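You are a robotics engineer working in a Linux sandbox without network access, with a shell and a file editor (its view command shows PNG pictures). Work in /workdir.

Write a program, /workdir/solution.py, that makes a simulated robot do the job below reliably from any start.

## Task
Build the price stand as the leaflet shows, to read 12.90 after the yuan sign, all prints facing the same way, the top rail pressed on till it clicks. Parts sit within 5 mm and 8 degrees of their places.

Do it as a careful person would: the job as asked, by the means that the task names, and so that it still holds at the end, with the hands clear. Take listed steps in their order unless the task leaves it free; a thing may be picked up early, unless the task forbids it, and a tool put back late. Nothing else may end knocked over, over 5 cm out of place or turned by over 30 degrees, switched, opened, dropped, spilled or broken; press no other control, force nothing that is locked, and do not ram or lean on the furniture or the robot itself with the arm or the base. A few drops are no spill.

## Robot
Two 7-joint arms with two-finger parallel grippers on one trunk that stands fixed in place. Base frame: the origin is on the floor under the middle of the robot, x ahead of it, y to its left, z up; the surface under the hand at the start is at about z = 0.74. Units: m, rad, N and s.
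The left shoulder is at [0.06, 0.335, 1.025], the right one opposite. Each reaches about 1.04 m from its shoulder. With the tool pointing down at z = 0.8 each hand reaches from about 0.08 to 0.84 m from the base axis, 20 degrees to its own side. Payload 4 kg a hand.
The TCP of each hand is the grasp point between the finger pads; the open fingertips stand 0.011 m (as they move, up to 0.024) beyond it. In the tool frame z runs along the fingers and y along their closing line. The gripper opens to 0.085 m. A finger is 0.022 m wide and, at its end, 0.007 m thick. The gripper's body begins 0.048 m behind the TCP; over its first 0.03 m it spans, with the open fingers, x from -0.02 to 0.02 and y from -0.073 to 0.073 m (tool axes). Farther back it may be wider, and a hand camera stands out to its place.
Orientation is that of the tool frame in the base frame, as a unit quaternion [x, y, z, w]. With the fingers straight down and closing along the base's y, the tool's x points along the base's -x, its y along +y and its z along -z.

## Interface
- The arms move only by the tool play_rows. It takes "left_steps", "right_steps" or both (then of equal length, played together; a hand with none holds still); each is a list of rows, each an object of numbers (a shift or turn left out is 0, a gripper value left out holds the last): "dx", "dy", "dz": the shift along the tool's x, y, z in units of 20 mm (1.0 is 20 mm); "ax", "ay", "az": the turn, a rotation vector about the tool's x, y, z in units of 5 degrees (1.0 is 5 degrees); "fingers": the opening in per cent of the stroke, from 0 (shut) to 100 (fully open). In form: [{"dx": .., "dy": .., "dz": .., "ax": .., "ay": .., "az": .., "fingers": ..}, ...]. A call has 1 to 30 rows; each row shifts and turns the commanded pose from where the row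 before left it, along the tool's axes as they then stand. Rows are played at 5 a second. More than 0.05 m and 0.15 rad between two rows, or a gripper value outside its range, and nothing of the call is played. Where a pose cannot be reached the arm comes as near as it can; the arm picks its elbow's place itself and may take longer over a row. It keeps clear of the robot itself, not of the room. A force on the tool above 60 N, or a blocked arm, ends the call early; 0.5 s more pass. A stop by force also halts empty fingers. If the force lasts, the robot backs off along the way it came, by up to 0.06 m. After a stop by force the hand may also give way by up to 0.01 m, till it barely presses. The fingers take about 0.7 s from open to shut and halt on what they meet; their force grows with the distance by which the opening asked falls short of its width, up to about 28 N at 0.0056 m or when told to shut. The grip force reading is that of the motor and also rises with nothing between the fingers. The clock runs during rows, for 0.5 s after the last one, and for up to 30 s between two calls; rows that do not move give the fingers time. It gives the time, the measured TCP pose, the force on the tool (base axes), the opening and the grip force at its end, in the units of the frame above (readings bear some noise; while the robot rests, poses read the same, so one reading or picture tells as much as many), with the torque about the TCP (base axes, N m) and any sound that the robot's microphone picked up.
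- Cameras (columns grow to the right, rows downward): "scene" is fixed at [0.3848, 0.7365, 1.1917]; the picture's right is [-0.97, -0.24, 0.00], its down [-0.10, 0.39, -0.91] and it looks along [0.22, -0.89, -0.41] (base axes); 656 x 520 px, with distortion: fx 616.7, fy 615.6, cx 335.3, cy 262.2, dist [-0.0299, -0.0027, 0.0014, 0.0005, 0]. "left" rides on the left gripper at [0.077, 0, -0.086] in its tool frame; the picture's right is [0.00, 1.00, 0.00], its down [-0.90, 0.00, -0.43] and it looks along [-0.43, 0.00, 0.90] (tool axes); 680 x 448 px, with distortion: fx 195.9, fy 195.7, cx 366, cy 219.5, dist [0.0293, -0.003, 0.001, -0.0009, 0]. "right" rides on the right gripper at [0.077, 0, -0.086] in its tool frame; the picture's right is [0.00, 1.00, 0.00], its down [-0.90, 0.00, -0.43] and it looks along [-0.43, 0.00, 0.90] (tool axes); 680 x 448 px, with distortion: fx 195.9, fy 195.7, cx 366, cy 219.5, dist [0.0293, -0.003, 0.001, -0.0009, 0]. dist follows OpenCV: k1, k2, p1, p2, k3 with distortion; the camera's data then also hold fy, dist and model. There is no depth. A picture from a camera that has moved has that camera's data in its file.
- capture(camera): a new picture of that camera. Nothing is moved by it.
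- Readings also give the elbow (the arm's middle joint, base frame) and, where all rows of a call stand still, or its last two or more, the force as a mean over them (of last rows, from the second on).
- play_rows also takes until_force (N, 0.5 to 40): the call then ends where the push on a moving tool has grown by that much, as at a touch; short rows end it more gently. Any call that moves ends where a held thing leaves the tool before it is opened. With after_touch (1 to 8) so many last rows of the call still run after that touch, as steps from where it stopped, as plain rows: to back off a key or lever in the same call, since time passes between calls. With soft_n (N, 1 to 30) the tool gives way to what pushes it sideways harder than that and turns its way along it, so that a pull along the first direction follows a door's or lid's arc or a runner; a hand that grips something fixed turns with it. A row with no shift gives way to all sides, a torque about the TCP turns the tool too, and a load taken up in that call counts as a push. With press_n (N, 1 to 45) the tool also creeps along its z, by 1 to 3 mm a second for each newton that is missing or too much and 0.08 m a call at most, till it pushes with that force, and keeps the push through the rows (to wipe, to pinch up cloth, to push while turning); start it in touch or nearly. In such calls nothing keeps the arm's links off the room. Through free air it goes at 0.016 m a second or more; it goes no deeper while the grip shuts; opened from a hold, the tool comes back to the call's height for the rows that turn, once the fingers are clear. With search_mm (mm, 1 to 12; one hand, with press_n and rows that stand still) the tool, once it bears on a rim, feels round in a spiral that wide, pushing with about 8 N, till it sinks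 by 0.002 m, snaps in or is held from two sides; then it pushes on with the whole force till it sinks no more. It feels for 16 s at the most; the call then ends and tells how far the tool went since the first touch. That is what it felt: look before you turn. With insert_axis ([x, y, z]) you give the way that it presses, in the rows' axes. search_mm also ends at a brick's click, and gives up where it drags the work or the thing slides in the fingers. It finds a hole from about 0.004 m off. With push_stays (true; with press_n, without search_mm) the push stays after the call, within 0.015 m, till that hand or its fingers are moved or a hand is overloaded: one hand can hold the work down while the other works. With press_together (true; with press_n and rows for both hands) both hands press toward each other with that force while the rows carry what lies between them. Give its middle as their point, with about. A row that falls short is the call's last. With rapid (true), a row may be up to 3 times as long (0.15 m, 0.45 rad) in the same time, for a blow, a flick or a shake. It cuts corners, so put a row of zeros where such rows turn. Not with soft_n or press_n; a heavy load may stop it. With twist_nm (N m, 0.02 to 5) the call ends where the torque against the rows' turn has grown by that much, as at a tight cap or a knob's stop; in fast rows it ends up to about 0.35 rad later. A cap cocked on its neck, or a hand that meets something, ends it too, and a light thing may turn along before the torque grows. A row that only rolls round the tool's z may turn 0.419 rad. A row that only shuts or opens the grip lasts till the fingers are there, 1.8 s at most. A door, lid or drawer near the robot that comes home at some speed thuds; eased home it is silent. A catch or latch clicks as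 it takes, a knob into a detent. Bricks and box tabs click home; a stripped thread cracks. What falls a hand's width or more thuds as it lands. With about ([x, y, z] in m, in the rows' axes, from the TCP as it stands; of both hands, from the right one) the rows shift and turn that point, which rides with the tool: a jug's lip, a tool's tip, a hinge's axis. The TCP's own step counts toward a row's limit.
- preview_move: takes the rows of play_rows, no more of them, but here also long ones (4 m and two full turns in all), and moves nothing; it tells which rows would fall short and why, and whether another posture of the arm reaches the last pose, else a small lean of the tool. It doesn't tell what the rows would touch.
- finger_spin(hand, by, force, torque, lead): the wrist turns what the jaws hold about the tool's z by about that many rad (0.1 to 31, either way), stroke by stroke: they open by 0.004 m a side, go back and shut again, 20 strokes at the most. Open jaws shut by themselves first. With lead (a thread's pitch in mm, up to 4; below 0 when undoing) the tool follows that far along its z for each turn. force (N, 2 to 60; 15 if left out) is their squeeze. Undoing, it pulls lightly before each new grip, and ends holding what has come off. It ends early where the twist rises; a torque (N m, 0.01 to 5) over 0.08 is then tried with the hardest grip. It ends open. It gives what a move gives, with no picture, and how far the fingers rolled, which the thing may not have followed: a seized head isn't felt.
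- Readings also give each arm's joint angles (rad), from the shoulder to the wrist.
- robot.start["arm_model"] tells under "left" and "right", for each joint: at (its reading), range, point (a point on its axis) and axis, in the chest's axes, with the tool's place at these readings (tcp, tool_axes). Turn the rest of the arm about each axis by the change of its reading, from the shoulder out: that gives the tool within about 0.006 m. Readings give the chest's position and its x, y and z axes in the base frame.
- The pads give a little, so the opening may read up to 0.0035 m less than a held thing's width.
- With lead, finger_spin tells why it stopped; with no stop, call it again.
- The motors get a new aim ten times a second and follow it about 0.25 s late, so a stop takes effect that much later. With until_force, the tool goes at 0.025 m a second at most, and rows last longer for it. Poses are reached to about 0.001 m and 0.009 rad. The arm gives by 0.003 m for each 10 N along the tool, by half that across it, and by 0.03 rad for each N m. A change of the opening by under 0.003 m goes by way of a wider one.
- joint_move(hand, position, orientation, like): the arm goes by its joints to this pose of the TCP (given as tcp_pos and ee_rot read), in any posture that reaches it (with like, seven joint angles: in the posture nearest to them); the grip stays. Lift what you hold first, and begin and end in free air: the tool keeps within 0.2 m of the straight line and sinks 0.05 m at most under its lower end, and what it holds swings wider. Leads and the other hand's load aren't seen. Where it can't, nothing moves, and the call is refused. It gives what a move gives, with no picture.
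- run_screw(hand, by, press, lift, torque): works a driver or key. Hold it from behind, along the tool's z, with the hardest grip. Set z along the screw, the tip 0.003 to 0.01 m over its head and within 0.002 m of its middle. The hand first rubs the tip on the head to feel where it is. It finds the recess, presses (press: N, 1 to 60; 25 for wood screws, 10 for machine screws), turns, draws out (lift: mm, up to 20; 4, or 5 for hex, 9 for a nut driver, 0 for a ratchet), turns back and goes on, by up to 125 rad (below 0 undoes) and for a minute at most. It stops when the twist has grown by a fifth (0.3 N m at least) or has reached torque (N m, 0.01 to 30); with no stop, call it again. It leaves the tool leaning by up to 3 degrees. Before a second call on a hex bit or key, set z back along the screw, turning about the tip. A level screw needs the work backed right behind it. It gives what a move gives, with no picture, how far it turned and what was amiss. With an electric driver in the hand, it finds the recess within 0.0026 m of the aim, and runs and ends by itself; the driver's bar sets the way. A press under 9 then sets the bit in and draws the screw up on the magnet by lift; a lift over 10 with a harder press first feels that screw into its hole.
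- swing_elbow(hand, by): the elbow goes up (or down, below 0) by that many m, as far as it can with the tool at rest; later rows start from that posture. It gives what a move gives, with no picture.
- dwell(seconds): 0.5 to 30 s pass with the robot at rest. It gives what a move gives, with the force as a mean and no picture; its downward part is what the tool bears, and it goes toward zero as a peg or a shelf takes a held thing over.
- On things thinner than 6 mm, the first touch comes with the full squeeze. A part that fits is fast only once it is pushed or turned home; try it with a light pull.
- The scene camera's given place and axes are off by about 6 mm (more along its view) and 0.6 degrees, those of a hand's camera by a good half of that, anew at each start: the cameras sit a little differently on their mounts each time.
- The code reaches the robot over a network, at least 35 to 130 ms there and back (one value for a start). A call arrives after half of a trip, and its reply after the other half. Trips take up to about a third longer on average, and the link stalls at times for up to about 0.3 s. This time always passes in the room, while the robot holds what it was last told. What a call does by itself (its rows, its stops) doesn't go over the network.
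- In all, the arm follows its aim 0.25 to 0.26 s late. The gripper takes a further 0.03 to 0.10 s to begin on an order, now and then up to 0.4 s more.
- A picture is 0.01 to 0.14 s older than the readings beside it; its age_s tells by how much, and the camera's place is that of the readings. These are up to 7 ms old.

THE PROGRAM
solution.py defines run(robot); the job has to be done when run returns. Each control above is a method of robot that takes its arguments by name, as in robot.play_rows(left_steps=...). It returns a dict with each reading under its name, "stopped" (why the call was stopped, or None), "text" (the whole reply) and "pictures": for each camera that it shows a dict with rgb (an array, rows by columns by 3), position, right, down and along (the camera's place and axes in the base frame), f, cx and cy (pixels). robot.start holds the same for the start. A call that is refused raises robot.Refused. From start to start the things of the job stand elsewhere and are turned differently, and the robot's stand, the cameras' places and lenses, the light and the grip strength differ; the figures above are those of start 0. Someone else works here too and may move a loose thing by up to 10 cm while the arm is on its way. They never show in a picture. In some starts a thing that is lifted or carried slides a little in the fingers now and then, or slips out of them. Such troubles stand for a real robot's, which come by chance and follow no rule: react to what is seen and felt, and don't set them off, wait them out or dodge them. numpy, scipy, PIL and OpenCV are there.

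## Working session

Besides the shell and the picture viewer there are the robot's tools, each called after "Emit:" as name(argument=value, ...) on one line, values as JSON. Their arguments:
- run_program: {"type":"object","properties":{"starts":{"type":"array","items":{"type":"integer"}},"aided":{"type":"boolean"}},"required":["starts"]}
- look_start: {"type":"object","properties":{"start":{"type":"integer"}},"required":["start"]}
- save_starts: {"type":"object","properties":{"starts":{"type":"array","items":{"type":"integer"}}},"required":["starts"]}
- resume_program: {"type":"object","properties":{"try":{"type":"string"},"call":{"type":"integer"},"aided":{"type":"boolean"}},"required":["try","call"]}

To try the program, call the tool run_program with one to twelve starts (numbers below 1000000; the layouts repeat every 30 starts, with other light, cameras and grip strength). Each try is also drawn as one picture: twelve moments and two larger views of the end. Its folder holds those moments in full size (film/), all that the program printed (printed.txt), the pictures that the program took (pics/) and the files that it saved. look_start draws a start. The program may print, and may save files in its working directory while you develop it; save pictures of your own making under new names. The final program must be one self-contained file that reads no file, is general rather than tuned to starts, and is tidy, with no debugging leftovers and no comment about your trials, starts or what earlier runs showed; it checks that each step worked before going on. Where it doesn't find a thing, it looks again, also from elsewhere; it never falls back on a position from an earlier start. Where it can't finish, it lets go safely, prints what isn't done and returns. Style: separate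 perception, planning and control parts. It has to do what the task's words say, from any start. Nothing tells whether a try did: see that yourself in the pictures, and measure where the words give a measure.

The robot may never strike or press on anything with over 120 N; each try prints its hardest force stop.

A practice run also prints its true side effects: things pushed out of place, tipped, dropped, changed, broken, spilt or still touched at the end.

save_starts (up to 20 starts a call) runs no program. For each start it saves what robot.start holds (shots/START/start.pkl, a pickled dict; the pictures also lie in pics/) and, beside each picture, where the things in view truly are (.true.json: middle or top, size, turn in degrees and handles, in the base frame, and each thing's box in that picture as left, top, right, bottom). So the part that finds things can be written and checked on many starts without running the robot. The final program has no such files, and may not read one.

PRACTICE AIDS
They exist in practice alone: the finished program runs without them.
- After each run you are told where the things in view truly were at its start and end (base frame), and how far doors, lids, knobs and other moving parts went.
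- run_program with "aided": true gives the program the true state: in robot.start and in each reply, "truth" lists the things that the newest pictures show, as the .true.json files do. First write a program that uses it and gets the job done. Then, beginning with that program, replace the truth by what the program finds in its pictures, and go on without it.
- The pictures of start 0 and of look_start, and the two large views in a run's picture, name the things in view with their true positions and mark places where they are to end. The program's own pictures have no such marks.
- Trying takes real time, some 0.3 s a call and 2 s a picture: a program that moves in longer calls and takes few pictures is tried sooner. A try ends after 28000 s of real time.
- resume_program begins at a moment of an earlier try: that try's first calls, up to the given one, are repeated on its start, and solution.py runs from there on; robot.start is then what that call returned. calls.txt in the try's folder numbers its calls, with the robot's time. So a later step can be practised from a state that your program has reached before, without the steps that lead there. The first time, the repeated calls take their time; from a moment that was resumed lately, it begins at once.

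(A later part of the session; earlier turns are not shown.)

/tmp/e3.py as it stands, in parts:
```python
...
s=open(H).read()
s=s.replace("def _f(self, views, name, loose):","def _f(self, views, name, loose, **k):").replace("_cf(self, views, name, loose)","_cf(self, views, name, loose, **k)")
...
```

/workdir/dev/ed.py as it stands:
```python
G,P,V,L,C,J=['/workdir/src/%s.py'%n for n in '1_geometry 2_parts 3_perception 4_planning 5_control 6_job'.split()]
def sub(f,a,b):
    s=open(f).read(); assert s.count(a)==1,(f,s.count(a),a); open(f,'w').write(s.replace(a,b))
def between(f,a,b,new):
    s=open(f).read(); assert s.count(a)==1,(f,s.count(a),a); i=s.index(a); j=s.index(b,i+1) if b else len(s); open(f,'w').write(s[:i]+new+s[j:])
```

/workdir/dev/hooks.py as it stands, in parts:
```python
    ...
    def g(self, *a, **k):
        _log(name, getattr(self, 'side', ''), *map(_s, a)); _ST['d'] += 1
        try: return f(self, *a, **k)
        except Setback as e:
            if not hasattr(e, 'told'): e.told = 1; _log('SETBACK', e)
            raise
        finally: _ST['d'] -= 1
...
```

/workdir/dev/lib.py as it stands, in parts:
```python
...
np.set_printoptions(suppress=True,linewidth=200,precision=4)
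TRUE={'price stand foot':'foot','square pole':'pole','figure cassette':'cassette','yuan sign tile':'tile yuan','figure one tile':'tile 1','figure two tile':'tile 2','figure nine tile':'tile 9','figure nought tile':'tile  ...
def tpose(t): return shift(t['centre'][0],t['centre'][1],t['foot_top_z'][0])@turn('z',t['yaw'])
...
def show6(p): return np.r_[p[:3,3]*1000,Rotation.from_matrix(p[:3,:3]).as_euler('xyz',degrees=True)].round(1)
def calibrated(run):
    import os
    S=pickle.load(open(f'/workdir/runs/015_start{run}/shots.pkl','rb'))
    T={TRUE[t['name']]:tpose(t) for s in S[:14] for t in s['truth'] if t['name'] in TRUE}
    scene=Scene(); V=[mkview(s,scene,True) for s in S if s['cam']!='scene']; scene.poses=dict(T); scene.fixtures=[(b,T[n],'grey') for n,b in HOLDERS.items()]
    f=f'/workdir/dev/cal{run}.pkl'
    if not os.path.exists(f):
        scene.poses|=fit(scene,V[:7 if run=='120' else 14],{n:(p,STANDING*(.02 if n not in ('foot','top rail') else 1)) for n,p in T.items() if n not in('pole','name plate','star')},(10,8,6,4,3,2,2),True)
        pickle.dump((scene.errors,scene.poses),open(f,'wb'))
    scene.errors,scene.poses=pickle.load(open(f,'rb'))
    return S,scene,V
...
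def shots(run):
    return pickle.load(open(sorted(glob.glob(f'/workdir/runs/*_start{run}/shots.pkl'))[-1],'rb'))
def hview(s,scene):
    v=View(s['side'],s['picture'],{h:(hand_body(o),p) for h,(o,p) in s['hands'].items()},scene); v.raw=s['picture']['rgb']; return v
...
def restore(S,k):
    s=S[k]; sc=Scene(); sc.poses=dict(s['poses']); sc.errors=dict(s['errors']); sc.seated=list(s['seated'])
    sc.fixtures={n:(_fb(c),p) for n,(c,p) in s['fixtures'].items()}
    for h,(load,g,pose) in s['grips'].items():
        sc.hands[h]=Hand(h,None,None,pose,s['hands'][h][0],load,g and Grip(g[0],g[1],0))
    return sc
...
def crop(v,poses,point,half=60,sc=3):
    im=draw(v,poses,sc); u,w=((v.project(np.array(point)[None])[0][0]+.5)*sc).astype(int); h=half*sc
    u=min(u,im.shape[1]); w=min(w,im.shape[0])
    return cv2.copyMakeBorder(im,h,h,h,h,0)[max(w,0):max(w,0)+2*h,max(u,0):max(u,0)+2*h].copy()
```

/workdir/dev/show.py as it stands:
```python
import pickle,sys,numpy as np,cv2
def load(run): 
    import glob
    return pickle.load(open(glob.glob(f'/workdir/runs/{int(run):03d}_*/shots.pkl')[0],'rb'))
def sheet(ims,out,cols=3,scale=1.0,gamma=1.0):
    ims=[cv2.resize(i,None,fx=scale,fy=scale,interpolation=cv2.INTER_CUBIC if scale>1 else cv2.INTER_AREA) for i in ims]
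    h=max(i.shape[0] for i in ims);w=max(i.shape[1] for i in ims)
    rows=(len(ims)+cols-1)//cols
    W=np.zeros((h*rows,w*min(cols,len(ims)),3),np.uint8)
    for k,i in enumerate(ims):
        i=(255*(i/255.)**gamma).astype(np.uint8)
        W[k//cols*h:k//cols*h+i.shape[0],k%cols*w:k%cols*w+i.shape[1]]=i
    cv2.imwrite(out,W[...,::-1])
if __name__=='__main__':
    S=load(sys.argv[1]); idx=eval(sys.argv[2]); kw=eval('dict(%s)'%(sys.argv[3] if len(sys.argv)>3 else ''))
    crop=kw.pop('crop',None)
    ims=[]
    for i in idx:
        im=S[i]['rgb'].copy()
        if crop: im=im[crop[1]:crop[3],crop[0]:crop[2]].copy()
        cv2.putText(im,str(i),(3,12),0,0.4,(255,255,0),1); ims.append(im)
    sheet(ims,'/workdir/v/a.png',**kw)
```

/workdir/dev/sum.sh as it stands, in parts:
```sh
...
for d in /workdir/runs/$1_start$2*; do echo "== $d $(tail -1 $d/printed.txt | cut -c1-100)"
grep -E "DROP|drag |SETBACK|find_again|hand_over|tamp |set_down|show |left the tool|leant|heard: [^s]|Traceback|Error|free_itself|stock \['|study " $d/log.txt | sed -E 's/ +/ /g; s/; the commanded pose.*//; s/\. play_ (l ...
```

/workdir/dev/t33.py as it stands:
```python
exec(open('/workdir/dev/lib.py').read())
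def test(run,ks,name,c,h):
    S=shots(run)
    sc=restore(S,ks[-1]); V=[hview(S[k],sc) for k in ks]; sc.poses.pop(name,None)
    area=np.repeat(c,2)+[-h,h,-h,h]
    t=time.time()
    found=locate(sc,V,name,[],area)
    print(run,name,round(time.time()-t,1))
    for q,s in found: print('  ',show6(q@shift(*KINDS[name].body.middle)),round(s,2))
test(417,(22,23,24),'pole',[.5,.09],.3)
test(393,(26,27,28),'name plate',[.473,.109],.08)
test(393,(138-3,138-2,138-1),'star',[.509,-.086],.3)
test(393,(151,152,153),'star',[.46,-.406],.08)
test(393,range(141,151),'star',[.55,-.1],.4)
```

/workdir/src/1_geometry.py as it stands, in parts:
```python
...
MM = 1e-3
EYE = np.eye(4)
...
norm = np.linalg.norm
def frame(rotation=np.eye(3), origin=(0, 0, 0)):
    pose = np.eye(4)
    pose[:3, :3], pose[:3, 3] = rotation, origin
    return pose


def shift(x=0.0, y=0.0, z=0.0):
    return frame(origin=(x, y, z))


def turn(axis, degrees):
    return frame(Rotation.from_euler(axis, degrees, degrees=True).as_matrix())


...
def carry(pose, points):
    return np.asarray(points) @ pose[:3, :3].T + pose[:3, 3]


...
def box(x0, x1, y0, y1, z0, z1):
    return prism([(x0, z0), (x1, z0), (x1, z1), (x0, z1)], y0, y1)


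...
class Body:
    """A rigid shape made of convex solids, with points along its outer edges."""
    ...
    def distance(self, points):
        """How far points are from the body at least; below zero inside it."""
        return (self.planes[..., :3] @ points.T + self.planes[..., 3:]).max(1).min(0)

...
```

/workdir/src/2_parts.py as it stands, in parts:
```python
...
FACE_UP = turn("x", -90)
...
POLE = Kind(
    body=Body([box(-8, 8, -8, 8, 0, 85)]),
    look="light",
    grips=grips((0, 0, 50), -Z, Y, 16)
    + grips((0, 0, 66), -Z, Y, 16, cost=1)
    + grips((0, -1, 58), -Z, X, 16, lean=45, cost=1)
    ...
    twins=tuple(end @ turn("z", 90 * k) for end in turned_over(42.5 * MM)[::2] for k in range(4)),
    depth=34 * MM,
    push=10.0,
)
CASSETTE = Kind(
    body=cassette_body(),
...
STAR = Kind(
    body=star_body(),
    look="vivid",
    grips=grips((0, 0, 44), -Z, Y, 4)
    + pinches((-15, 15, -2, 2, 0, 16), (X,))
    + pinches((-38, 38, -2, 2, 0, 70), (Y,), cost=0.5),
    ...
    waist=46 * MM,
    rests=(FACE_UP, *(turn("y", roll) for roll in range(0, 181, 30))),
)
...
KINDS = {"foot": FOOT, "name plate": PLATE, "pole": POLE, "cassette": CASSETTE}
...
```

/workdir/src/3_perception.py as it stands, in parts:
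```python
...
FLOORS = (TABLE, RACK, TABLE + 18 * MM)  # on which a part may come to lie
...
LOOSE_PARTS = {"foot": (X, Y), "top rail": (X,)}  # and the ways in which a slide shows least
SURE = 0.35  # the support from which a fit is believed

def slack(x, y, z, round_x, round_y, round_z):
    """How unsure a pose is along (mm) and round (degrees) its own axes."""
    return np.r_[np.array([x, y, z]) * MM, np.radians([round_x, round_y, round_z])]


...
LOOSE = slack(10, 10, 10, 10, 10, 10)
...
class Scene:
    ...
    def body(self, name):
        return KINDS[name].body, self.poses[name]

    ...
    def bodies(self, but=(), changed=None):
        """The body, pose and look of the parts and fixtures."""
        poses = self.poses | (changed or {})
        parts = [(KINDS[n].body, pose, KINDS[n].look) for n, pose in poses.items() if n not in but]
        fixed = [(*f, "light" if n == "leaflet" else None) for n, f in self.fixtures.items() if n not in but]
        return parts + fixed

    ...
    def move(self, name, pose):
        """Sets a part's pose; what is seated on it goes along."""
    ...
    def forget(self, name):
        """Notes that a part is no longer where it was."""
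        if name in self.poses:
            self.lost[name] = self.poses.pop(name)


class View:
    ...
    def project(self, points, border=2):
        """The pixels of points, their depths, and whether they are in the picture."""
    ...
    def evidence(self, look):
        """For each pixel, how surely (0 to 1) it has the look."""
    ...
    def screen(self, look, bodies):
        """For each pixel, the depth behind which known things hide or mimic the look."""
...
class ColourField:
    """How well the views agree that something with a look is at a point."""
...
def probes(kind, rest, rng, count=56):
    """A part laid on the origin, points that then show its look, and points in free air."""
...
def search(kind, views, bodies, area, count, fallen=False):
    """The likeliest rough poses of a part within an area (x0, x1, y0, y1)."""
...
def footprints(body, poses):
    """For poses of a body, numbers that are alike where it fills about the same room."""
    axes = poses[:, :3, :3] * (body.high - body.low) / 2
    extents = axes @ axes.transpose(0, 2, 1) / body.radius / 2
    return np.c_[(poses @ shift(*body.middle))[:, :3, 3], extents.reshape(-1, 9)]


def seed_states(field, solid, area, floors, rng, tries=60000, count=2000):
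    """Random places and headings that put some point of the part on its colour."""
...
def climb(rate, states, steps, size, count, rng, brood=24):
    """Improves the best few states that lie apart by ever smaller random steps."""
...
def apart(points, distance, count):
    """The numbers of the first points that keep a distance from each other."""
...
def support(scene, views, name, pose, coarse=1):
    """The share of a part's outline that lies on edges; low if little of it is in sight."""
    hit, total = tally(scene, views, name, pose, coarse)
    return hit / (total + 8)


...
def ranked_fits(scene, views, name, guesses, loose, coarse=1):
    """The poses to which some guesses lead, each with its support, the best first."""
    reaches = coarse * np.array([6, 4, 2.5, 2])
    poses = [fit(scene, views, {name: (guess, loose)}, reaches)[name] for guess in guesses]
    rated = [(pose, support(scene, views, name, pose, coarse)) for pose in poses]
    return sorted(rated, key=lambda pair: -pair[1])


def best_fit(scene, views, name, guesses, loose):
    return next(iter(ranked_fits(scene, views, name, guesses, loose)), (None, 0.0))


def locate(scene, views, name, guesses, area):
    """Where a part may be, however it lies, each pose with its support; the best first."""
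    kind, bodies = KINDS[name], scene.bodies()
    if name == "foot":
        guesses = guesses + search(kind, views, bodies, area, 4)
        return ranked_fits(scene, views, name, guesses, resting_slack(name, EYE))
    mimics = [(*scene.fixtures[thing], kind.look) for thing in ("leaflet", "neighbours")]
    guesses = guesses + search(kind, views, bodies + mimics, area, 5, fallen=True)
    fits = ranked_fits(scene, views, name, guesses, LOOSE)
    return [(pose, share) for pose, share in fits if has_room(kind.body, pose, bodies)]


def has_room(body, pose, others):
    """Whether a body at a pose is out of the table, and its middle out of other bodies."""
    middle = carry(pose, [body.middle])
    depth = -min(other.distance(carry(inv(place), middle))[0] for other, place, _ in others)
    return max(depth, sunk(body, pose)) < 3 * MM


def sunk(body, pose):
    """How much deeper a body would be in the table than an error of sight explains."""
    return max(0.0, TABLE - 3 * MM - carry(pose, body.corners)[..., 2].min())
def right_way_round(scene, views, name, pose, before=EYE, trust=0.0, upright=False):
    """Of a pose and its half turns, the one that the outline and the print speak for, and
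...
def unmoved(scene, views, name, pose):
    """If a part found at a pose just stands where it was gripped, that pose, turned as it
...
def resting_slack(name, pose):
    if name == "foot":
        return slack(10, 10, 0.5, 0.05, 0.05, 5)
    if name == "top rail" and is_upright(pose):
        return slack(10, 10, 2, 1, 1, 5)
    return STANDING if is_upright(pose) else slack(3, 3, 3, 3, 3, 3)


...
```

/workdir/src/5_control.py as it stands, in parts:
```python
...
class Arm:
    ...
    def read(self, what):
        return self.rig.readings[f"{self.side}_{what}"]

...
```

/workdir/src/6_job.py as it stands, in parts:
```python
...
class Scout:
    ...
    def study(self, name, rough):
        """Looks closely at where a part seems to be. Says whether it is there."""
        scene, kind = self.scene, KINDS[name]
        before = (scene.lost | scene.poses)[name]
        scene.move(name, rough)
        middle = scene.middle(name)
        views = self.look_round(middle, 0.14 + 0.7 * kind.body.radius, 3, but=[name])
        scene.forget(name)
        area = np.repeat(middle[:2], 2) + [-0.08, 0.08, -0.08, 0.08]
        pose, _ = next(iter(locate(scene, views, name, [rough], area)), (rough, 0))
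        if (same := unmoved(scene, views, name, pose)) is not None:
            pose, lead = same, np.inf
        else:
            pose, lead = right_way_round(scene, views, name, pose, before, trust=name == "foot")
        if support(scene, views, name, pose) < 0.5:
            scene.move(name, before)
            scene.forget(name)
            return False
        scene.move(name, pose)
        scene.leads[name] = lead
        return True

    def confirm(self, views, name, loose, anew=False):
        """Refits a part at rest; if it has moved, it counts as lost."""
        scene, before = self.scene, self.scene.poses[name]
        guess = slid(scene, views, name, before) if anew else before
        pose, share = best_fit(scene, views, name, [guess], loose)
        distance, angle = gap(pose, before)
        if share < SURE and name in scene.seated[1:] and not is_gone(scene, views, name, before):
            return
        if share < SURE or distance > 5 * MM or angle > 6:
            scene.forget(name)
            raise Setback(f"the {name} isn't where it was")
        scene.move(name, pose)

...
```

```bash
cd /workdir; cat > dev/t34.py <<'E'
exec(open('/workdir/dev/lib.py').read())
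ims=[]
S=shots(417); sc=restore(S,24); print(sc.fixtures['neighbours'][1][:3,3], show6(sc.fixtures['neighbours'][1]))
for k in (22,23,24):
    v=hview(S[k],sc); im=v.raw.copy(); px=v.project(np.array([[.634,.316,.777]]))[0][0]; cv2.circle(im,tuple(map(int,px)),6,(255,0,0),1)
    m=v.screen('light',sc.bodies()+[(*sc.fixtures['neighbours'],'light')])<.01; im[m]=im[m]*[1,.7,1]
    ims.append(im)
S=shots(393); sc=restore(S,153)
for k in (151,152,153):
    v=hview(S[k],sc); ims.append(v.raw)
sheet(ims,'/workdir/v/a.png',3,1)
print([t for s in S[151:154] for n,t in s['truth'].items() if n=='star'][:1])
E
python3 dev/t34.py
```

```text
[0.7905 0.2118 0.74  ] [790.5 211.8 740.    0.    0.    0. ]
[{'name': 'sale star', 'centre': [0.457, -0.408, 0.776], 'size': [0.1, 0.004, 0.076], 'yaw': -104.0, 'tilt': 46, 'foot_top_z': [0.714, 0.839]}]
```

View /workdir/v/a.png

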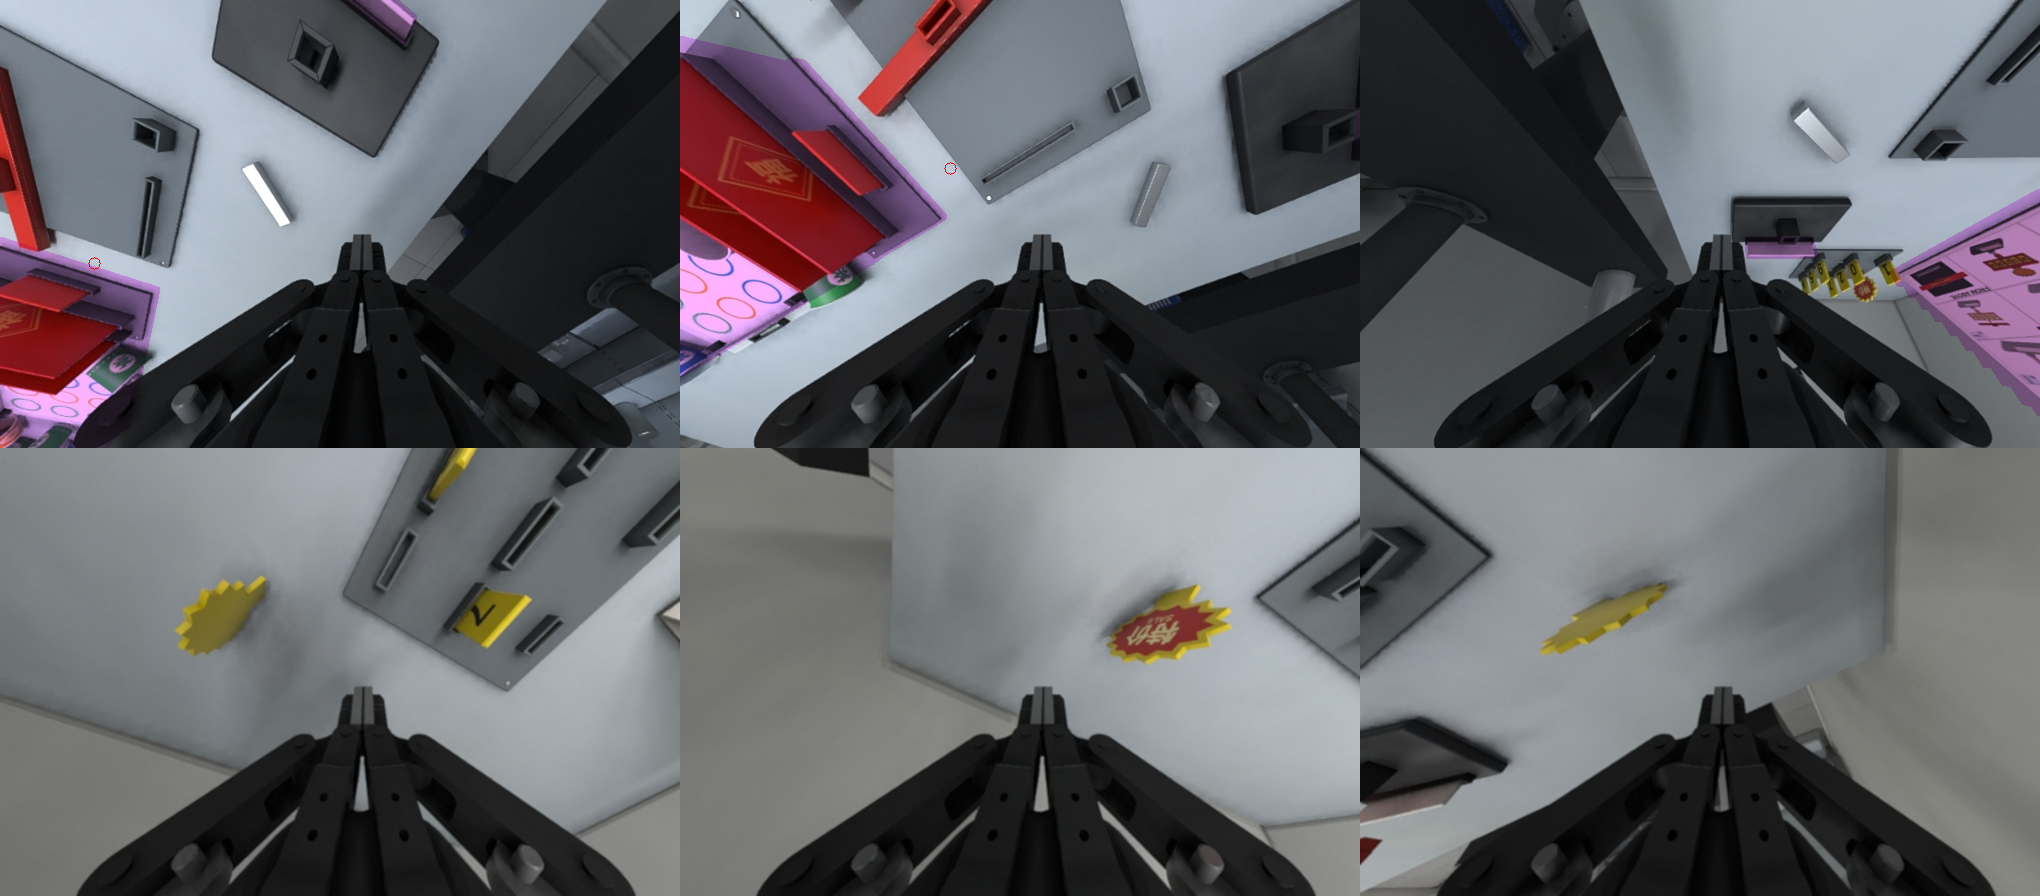

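```bash
cd /workdir; cat > /tmp/t.py <<'E'
exec(open('/workdir/dev/lib.py').read())
from scipy.spatial import ConvexHull
p=STAR.body.corners.reshape(-1,3)[:,[0,2]]*1000
h=ConvexHull(p); v=p[h.vertices]
for a,b in zip(v,np.roll(v,-1,0)):
    d=b-a; n=np.array([d[1],-d[0]])/norm(d); t=(np.array([0,43.5])-a)@d/(d@d)
    print(a.round(1),b.round(1),'roll',np.degrees(np.arctan2(n[0],-n[1])).round(1),'t',t.round(2))
E
python3 /tmp/t.py
```

```text
[-50.  46.] [-45.   32.5] roll -69.8 t 1.37
[-45.   32.5] [-15.   0.] roll -47.3 t 0.51
[-15.   0.] [15.  0.] roll 0.0 t 0.5
[15.  0.] [45.  32.5] roll 47.3 t 0.49
[45.  32.5] [50. 46.] roll 69.8 t -0.37
[50. 46.] [45.  59.5] roll 110.2 t 1.04
[45.  59.5] [31.2 70.2] roll 142.1 t 1.47
[31.2 70.2] [11.1 76.2] roll 163.4 t 1.06
[11.1 76.2] [-11.1  76.2] roll 180.0 t 0.5
[-11.1  76.2] [-31.2  70.2] roll -163.4 t -0.06
[-31.2  70.2] [-45.   59.5] roll -142.1 t -0.47
[-45.   59.5] [-50.  46.] roll -110.2 t -0.04
```

```bash
cd /workdir; cat > /tmp/e.py <<'E'
exec(open('/workdir/dev/ed.py').read())
sub(P,'''for roll in range(0, 181, 30))''','''for roll in (0, 47, 110, 165, 180))''')
between(V,'''def locate(scene, views, name, guesses, area):''','''def has_room(''','''def locate(scene, views, name, guesses, area):
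    """Where a part may be, however it lies, each pose with its support; the best first.
    Places that only share its colour are blotted out for the next round of the search."""
    kind, bodies = KINDS[name], scene.bodies()
    if name == "foot":
        guesses = guesses + search(kind, views, bodies, area, 4)
        return ranked_fits(scene, views, name, guesses, resting_slack(name, EYE))
    blots = [(*scene.fixtures[thing], kind.look) for thing in ("leaflet", "neighbours")]
    found = []
    for _ in range(3):
        rough = search(kind, views, bodies + blots, area, 4, fallen=True)
        fits = ranked_fits(scene, views, name, guesses + rough, LOOSE)
        found += [(pose, share) for pose, share in fits if has_room(kind.body, pose, bodies)]
        if not rough or any(share > 0.55 for _, share in found):
            break
        guesses = []
        blots += [(BLOT, shift(*carry(pose, kind.body.middle)), kind.look) for pose in rough]
    return sorted(found, key=lambda pair: -pair[1])


''')
sub(V,'''SURE = 0.35''','''BLOT = Body([box(-50, 50, -50, 50, -5, 5)], 50 * MM)
SURE = 0.35''')
E
python3 /tmp/e.py; OMP_NUM_THREADS=1 python3 dev/t33.py
```

```text
417 pole 3.7
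   [635.7 315.8 777.7 -89.8  65.2  90.1] 0.41
   [588.  385.3 800.4 -10.6   7.1  -0. ] 0.32
   [636.2 318.  772.9  89.8  65.2  89.6] 0.3
   [658.7 320.3 774.7 -66.3  70.7 124.4] 0.2
   [ 740.6  337.5  752.2  -78.2   78.9 -159.9] 0.17
   [753.8 350.8 799.5  -1.3  12.4 -48.8] 0.1
   [772.4 359.4 784.3   3.1   3.4 -21.5] 0.09
   [ 768.6  359.9  754.1   23.3   89.6 -134.1] 0.05
393 name plate 3.5
   [385.7  83.6 808.1 175.9  82.7 -83.4] 0.09
   [385.7  83.6 808.1 175.9  82.7 -83.4] 0.09
   [385.7  83.6 808.1 175.9  82.7 -83.4] 0.09
   [383.7 112.1 804.8 132.2  86.8  40.1] 0.09
   [383.7 112.1 804.8 132.2  86.8  40.1] 0.09
   [383.7 112.1 804.8 132.2  86.8  40.1] 0.09
   [ 395.7   89.8  808.  -102.4   78.    -8.1] 0.08
   [ 395.7   89.8  808.  -102.4   78.    -8.1] 0.08
   [ 395.7   89.8  808.  -102.4   78.    -8.1] 0.08
   [ 379.4  154.1  803.7 -118.3   85.6  -19.4] 0.04
   [ 379.4  154.1  803.7 -118.3   85.6  -19.4] 0.04
   [ 379.4  154.1  803.7 -118.3   85.6  -19.4] 0.04
393 star 2.3
   [ 464.  -374.6  781.2   -1.1   -2.3  -96.7] 0.63
   [ 462.  -393.4  779.7  179.6   -1.3  -96.3] 0.62
   [ 468.2 -340.9  796.8   -0.7    0.7  -96.9] 0.58
   [ 465.7 -359.7  786.2   -1.1   -4.7  -96.9] 0.57
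393 star 4.7
   [ 457.4 -411.4  782.7  179.7   13.4   77.8] 0.29
   [ 459.8 -400.8  786.8  178.8   66.8   80.5] 0.19
   [ 455.4 -425.3  789.6   -0.7   36.5   73.5] 0.17
   [ 452.3 -434.1  782.5    0.9   -2.7   68.5] 0.16
393 star 5.5
   [ 454.4 -421.9  788.6  180.    46.3 -104.1] 0.63
   [ 456.8 -409.7  783.4 -179.5   19.9   74.2] 0.32
   [ 455.7 -416.1  778.6    0.5   49.4   76.9] 0.3
```

```bash
cd /workdir; cat > dev/t35.py <<'E'
exec(open('/workdir/dev/lib.py').read())
ims=[]
def test(run,ks,name,guesses):
    S=shots(run)
    sc=restore(S,ks[-1]); V=[hview(S[k],sc) for k in ks]; sc.poses.pop(name,None); kind=KINDS[name]
    print([S[k]['truth'].get(name) for k in ks][-1])
    r=ranked_fits(sc,V,name,[g@shift(*-kind.body.middle) for g in guesses],LOOSE)
    for q,s in r: print('  ',show6(q@shift(*kind.body.middle)),round(s,2))
    f=ColourField(kind.look,V,sc.bodies()); q=r[0][0]
    pts=np.random.default_rng(0).uniform(kind.body.low,kind.body.high,(400,3)); pts=pts[kind.body.distance(pts)<0]
    print('field',f(carry(q,pts)[None]).mean())
    for v in V[:3]:
        m=carry(q,kind.body.middle); ims.append(cv2.resize(crop(v,{name:q},m,70,3),(330,330),interpolation=cv2.INTER_AREA))
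    for v in V[:3]:
        e=(v.evidence(kind.look)*255).astype(np.uint8); v.raw=np.dstack([e,e,np.maximum(e,(v.screen(kind.look,sc.bodies())<5).astype(np.uint8)*120)]); ims.append(cv2.resize(crop(v,{},m,70,3),(330,330),interpolation=cv2.INTER_AREA))
test(417,(22,23,24),'pole',[shift(.48,.129,.748)@turn('z',y)@turn('y',90) for y in (-128,-38)])
test(393,(26,27,28),'name plate',[shift(.473,.109,z)@turn('z',y)@turn('y',r) for y in (-103,) for r in (-10,0,10) for z in (.758,.768)])
test(393,(151,152,153),'star',[shift(.457,-.408,.776)@turn('z',-104)@turn('y',r) for r in (46,-46)])
sheet(ims,'/workdir/v/a.png',6,1)
E
OMP_NUM_THREADS=1 python3 dev/t35.py
```

```text
{'name': 'square pole', 'centre': [0.48, 0.129, 0.748], 'size': [0.016, 0.016, 0.085], 'yaw': -128.0, 'tilt': 90, 'foot_top_z': [0.74, 0.756]}
   [ 479.5  130.1  748.3  -97.4   87.7 -135.5] 0.66
   [ 480.1  129.1  746.1 -159.4   89.1   68.9] 0.02
field 0.42879085550563517
{'name': 'name plate', 'centre': [0.473, 0.109, 0.768], 'size': [0.12, 0.004, 0.036], 'yaw': -106.0, 'tilt': 10, 'foot_top_z': [0.74, 0.797]}
   [ 470.5  106.7  758.5   -9.4    6.8 -102.9] 0.66
   [ 473.1  108.9  772.7    2.5  -14.4 -102.8] 0.53
   [ 473.6  106.5  760.9   -2.7   -7.4 -104.2] 0.5
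   [ 473.9  107.2  764.2   -2.4   -4.2 -104.1] 0.5
   [ 474.1  108.5  763.1   -7.6   12.3 -108.2] 0.44
   [ 472.4  109.   750.9   -9.     1.  -107.1] 0.41
field 0.08299908506403014
{'name': 'sale star', 'centre': [0.457, -0.408, 0.776], 'size': [0.1, 0.004, 0.076], 'yaw': -104.0, 'tilt': 46, 'foot_top_z': [0.714, 0.839]}
   [ 457.7 -409.6  778.8   -0.    46.2 -104. ] 0.83
   [ 457.9 -408.5  779.     0.3  -42.5 -100.3] 0.26
field 0.9635649383664212
```

View /workdir/v/a.png

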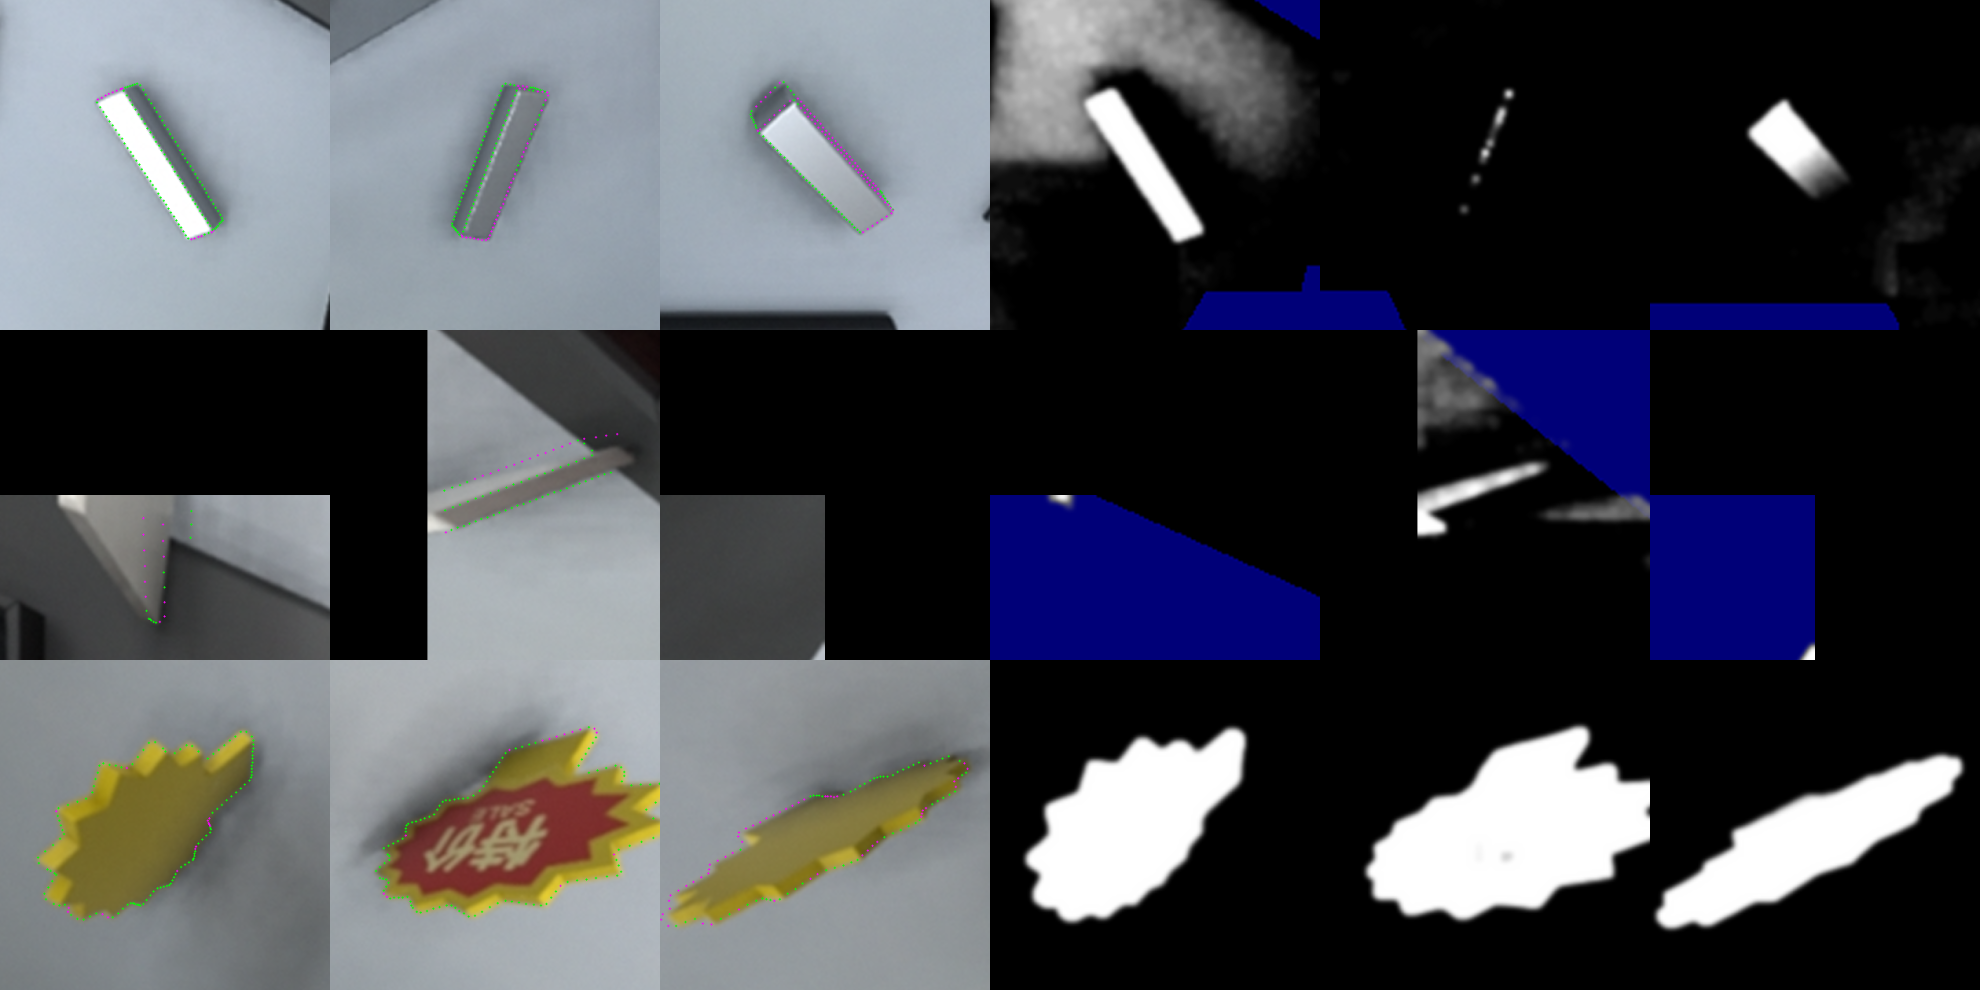

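```bash
cd /workdir; cat > dev/t36.py <<'E'
exec(open('/workdir/dev/lib.py').read())
S=shots(417); sc=restore(S,24); V=[hview(S[k],sc) for k in (22,23,24)]
for p in search(POLE,V,sc.bodies(),[.4,.56,.05,.2],4,True):
    q,s=best_fit(sc,V,'pole',[p],LOOSE); print(show6(p@shift(*POLE.body.middle)),show6(q@shift(*POLE.body.middle)),round(s,2))
f=ColourField('light',V,sc.bodies()+[(*sc.fixtures[t],'light') for t in ('leaflet','neighbours')])
x,y=np.mgrid[.8:.2:-.002,.39:-.21:-.002]
ims=[cv2.cvtColor((f(np.stack([x,y,x*0+z],-1))*255).astype(np.uint8),cv2.COLOR_GRAY2RGB) for z in (.756,.774,.825)]
sheet(ims,'/workdir/v/a.png',3,2)
E
OMP_NUM_THREADS=1 python3 dev/t36.py
```

```text
[426.7 183.5 783.1   0.1   1.    3.6] [439.4 169.5 761.9  -2.   -4.1   5.2] 0.09
[480.3 130.7 748.    2.2  89.6 143.5] [ 479.5  130.1  748.3   82.7   87.7 -135.4] 0.66
[451.1 152.6 748.  133.6  89.9  93.1] [ 453.3  150.5  748.4  -94.3   86.4 -132.5] 0.34
[420.  197.2 801.9  -0.4  -0.7 151.6] [422.7 199.  802.3  -0.3  -0.7 142.2] 0.12
```

View /workdir/v/a.png

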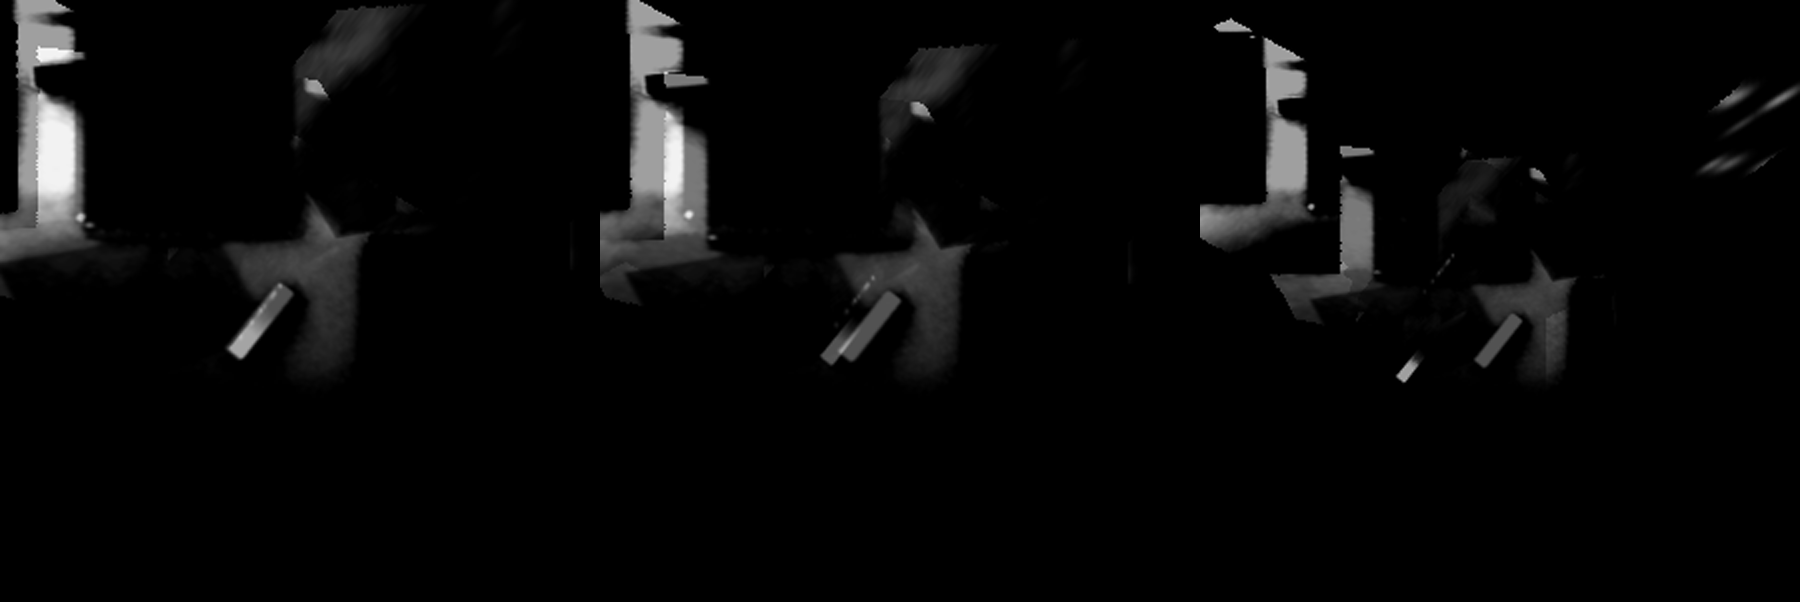

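```bash
cd /workdir; cat > /tmp/e.py <<'E'
exec(open('/workdir/dev/ed.py').read())
between(V,'''def search(kind, views, bodies, area, count, fallen=False):''','''def footprints(''','''def search(kind, views, bodies, area, count, fallen=False):
    """The likeliest rough poses of a part within an area (x0, x1, y0, y1): some number of
    them, and the best for each way in which it may rest."""
    rng = np.random.default_rng(0)
    field = ColourField(kind.look, views, bodies)
    leniency = 2 if fallen and kind.look == "light" else 6
    found = []
    for number, rest in enumerate(kind.rests if fallen else [EYE]):
        laid, solid, air = probes(kind, rest, rng)
        points = np.r_[solid, air]

        def rate(states):
            turns = Rotation.from_euler("xyz", states[:, 3:]).as_matrix()
            values = field(points @ turns.transpose(0, 2, 1) + states[:, None, :3])
            inside, outside = np.hsplit(values, [len(solid)])
            tilt = norm(states[:, 3:5], axis=1)
            return (inside**2).mean(1) - (outside**leniency).mean(1) - 0.3 * tilt

        states = seed_states(field, solid, area, FLOORS if fallen else kind.floors, rng)
        size = norm(solid[:, :2], axis=1).max()
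        steps = slack(10, 10, 3 * fallen, 8 * fallen, 8 * fallen, 0.55 / max(size, 0.02))
        states, scores = climb(rate, states, steps, size, 3 * count + 12, rng)
        for state, score in zip(states[scores > 0.1], scores[scores > 0.1]):
            pose = frame(Rotation.from_euler("xyz", state[3:]).as_matrix(), state[:3])
            found.append((score, number, pose @ laid))
    found.sort(key=lambda entry: -entry[0])
    poses = np.array([pose for _, _, pose in found]).reshape(-1, 4, 4)
    firsts = np.unique([number for _, number, _ in found], return_index=True)[1]
    return list(poses[sorted({*firsts, *apart(footprints(kind.body, poses), 0.015, count)})])


''')
E
python3 /tmp/e.py; OMP_NUM_THREADS=1 python3 dev/t33.py
```

```text
417 pole 2.4
   [479.5 130.1 748.3 -89.7   2.3  51.9] 0.66
   [ 479.5  130.1  748.3   83.1   87.7 -135. ] 0.65
   [634.5 315.8 777.4 -87.8 -24.8  90. ] 0.39
   [638.2 315.4 764.6 -83.5  82.6 -84.2] 0.26
   [630.7 313.3 773.9 -27.9  85.9 153.7] 0.16
   [756.6 349.5 799.1  -1.2  19.  -58.6] 0.16
   [675.7 334.2 751.1 -95.4   1.7 122.8] 0.1
   [736.8 308.4 800.2  -1.   -3.9 -38.9] 0.09
   [774.6 363.1 781.5   0.5   7.9 -40.2] 0.07
393 name plate 3.4
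   [463.7  -7.3 779.1  -1.4   0.1 -83.1] 0.12
   [471.1 -11.6 777.    7.1   1.1 -73.5] 0.1
   [ 372.8  165.7  798.1 -174.6   84.8   89.9] 0.1
   [385.1 138.  802.6 -61.   82.2  24.9] 0.09
   [385.1 138.  802.6 -61.   82.2  24.9] 0.09
   [376.6 152.1 800.7  -1.5  85.4  83.4] 0.09
   [376.6 152.1 800.7  -1.5  85.4  83.4] 0.09
   [385.6 107.8 805.3 -60.9  85.9  27.2] 0.09
   [371.6  34.5 802.4 104.   74.1 -49.5] 0.07
   [391.3  94.7 806.1 -93.4  80.9  -2.3] 0.07
   [391.3  94.7 806.1 -93.4  80.9  -2.3] 0.07
   [369.1  39.1 799.9 104.2  79.6 -41.1] 0.06
   [364.9  41.6 801.4  92.2  82.9 -73.9] 0.05
393 star 2.5
   [ 461.9 -394.6  777.    -1.4   48.3  -97.2] 0.65
   [ 464.  -374.6  781.2   -1.1   -2.3  -96.7] 0.63
   [ 462.  -393.4  779.7  179.6   -1.3  -96.3] 0.62
   [ 462.3 -390.8  778.9  179.5   -2.1  -96.2] 0.62
   [ 461.8 -393.6  779.  -178.8   15.2   83.3] 0.58
   [ 468.2 -340.9  796.8   -0.7    0.7  -96.9] 0.58
   [ 465.7 -359.7  786.2   -1.1   -4.7  -96.9] 0.57
   [ 465.6 -362.2  788.9  177.3   69.7  -99.3] 0.54
393 star 3.2
   [ 457.7 -409.6  778.8   -0.    46.2 -104. ] 0.83
   [ 457.3 -411.7  783.   180.     2.9 -102.9] 0.31
   [ 457.4 -411.4  782.7  179.7   13.4   77.8] 0.29
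   [ 457.6 -415.6  788.9  172.4   69.5 -108. ] 0.27
   [ 457.2 -410.   778.3   -2.2   -4.9   82. ] 0.25
   [ 459.8 -400.8  786.8  178.8   66.8   80.5] 0.19
   [ 455.4 -425.3  789.6   -0.7   36.5   73.5] 0.17
   [ 452.3 -434.1  782.5    0.9   -2.7   68.5] 0.16
   [ 476.2 -412.8  763.3  -94.2   -8.1 -143.2] 0.14
393 star 5.7
   [ 457.1 -410.6  778.    -0.2   46.3 -104.1] 0.88
   [ 454.4 -421.9  788.6  180.    46.3 -104.1] 0.63
   [ 456.8 -409.7  783.4 -179.5   19.9   74.2] 0.32
   [ 457.  -411.2  780.9 -180.    -3.3 -104.3] 0.3
   [ 455.7 -416.1  778.6    0.5   49.4   76.9] 0.3
   [ 457.6 -411.5  778.8   -2.7    3.4   74.4] 0.22
   [ 452.8 -410.6  789.1 -108.5   -5.9  -92.3] 0.11
```

```bash
cd /workdir; cat > /tmp/e.py <<'E'
exec(open('/workdir/dev/ed.py').read())
between(J,'''        pose, _ = next(iter(locate(''','''    def confirm(''','''        for pose, _ in locate(scene, views, name, [rough], area)[:1]:
            if (same := unmoved(scene, views, name, pose)) is not None:
                pose, lead = same, np.inf
            else:
                pose, lead = right_way_round(scene, views, name, pose, before, name == "foot")
            if support(scene, views, name, pose) > 0.5:
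                scene.move(name, pose)
                scene.leads[name] = lead
                return True
        scene.move(name, before)
        scene.forget(name)
        return False

''')
sub(P,'''    depth=34 * MM,
    push=10.0,
''','''    depth=34 * MM,
    push=10.0,
    rests=(EYE, FACE_UP),
''')
E
python3 /tmp/e.py; cat > dev/t37.py <<'E'
exec(open('/workdir/dev/lib.py').read())
import re
FULL={'plate':'name plate','rail':'top rail'}
for d in sorted(glob.glob('/workdir/runs/02[%s]_start*'%sys.argv[1])):
    try: S=pickle.load(open(d+'/shots.pkl','rb'))
    except Exception: continue
    for m in re.finditer(r'way round (.*?) \[(\d+), (\d+), (\d+)\].*sup ([\d.]+)',open(d+'/log.txt').read()):
        name=FULL.get(m[1],m[1]); name=name if name in KINDS else 'tile '+name.lstrip('t'); ks=[int(m[i]) for i in (2,3,4)]
        tr=[S[k]['truth'][name] for k in ks if name in S[k]['truth']]
        if not tr or float(m[5])<.5 or name=='foot': continue
        c=np.array(tr[-1]['centre']); sc=restore(S,ks[-1]); V=[hview(S[k],sc) for k in ks]; sc.poses.pop(name,None)
        t=time.time(); f=locate(sc,V,name,[],np.repeat(c[:2]+.02,2)+[-.3,.3,-.3,.3]); t=time.time()-t
        if f:
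            q,_=right_way_round(sc,V,name,f[0][0]); e=norm(carry(q,KINDS[name].body.middle)-c)*1000
        print(d[-12:],name,ks[0],m[5],f and (round(f[0][1],2),round(e)),round(t,1),'' if f and e<9 else '<<<',flush=True)
E
OMP_NUM_THREADS=1 python3 dev/t37.py 3 > /tmp/a3 & OMP_NUM_THREADS=1 python3 dev/t37.py 2 > /tmp/a2; wait; cat /tmp/a2 /tmp/a3 | wc -l; grep -h '<<<' /tmp/a2 /tmp/a3
```

```text
87
022_start380 pole 46 0.72 (np.float64(0.74), 334) 0.9 <<<
022_start380 pole 64 0.58 (np.float64(0.29), 241) 3.4 <<<
022_start383 pole 72 0.75 (np.float64(0.44), 281) 2.6 <<<
023_start393 name plate 26 0.73 (np.float64(0.17), 247) 4.7 <<<
023_start393 star 225 0.56 (np.float64(0.24), 20) 4.3 <<<
023_start393 star 306 0.50 [] 2.1 <<<
023_start402 pole 25 0.63 (np.float64(0.6), 295) 1.0 <<<
023_start417 pole 81 0.53 [] 0.7 <<<
023_start417 pole 87 0.73 (np.float64(0.28), 267) 2.8 <<<
023_start417 pole 109 0.81 (np.float64(0.4), 308) 2.1 <<<
```

```bash
cd /workdir; cat > dev/t38.py <<'E'
exec(open('/workdir/dev/lib.py').read())
ims=[]
for run,k0 in ((380,46),(380,64),(383,72),(402,25),(417,109)):
    S=shots(run); ks=[k0,k0+1,k0+2]; sc=restore(S,ks[-1]); V=[hview(S[k],sc) for k in ks]; sc.poses.pop('pole',None)
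    t=[S[k]['truth']['pole'] for k in ks if 'pole' in S[k]['truth']][-1]; m=np.array(t['centre']); print(run,t)
    f=locate(sc,V,'pole',[],np.repeat(m[:2]+.02,2)+[-.3,.3,-.3,.3]); print(show6(f[0][0]@shift(*POLE.body.middle)),f[0][1])
    for v in V: ims.append(cv2.resize(crop(v,{},m,70,2),(250,250),interpolation=cv2.INTER_AREA))
    for v in V:
        e=(v.evidence('light')*255).astype(np.uint8); v.raw=np.dstack([e,e,np.maximum(e,(v.screen('light',sc.bodies())<5).astype(np.uint8)*120)]); ims.append(cv2.resize(crop(v,{},m,70,2),(250,250),interpolation=cv2.INTER_AREA))
sheet(ims,'/workdir/v/a.png',6,1)
E
OMP_NUM_THREADS=1 python3 dev/t38.py
```

```text
380 {'name': 'square pole', 'centre': [0.519, 0.114, 0.782], 'size': [0.016, 0.016, 0.085], 'yaw': -108.0, 'tilt': 0, 'foot_top_z': [0.74, 0.825]}
[ 536.3  447.1  765.   -90.1  -16.  -179.8] 0.7430347273409552
380 {'name': 'square pole', 'centre': [0.454, 0.017, 0.8], 'size': [0.016, 0.016, 0.085], 'yaw': 146.0, 'tilt': 0, 'foot_top_z': [0.758, 0.843]}
[ 669.9  125.3  778.9   -6.5   13.8 -126.7] 0.2930374295989664
383 {'name': 'square pole', 'centre': [0.65, 0.069, 0.748], 'size': [0.016, 0.016, 0.085], 'yaw': 3.0, 'tilt': 90, 'foot_top_z': [0.74, 0.756]}
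[ 736.7 -195.   783.1   -7.6   -2.4    7.8] 0.4417509471251121
402 {'name': 'square pole', 'centre': [0.406, -0.029, 0.766], 'size': [0.016, 0.016, 0.085], 'yaw': -69.0, 'tilt': 90, 'foot_top_z': [0.758, 0.774]}
[554.2 225.1 776.  -89.8  54.7 -89.8] 0.6002461347990751
417 {'name': 'square pole', 'centre': [0.48, 0.129, 0.748], 'size': [0.016, 0.016, 0.085], 'yaw': -128.0, 'tilt': 90, 'foot_top_z': [0.74, 0.756]}
[ 780.5  193.7  771.4  -90.6   29.5 -179.4] 0.39656214625402064
```

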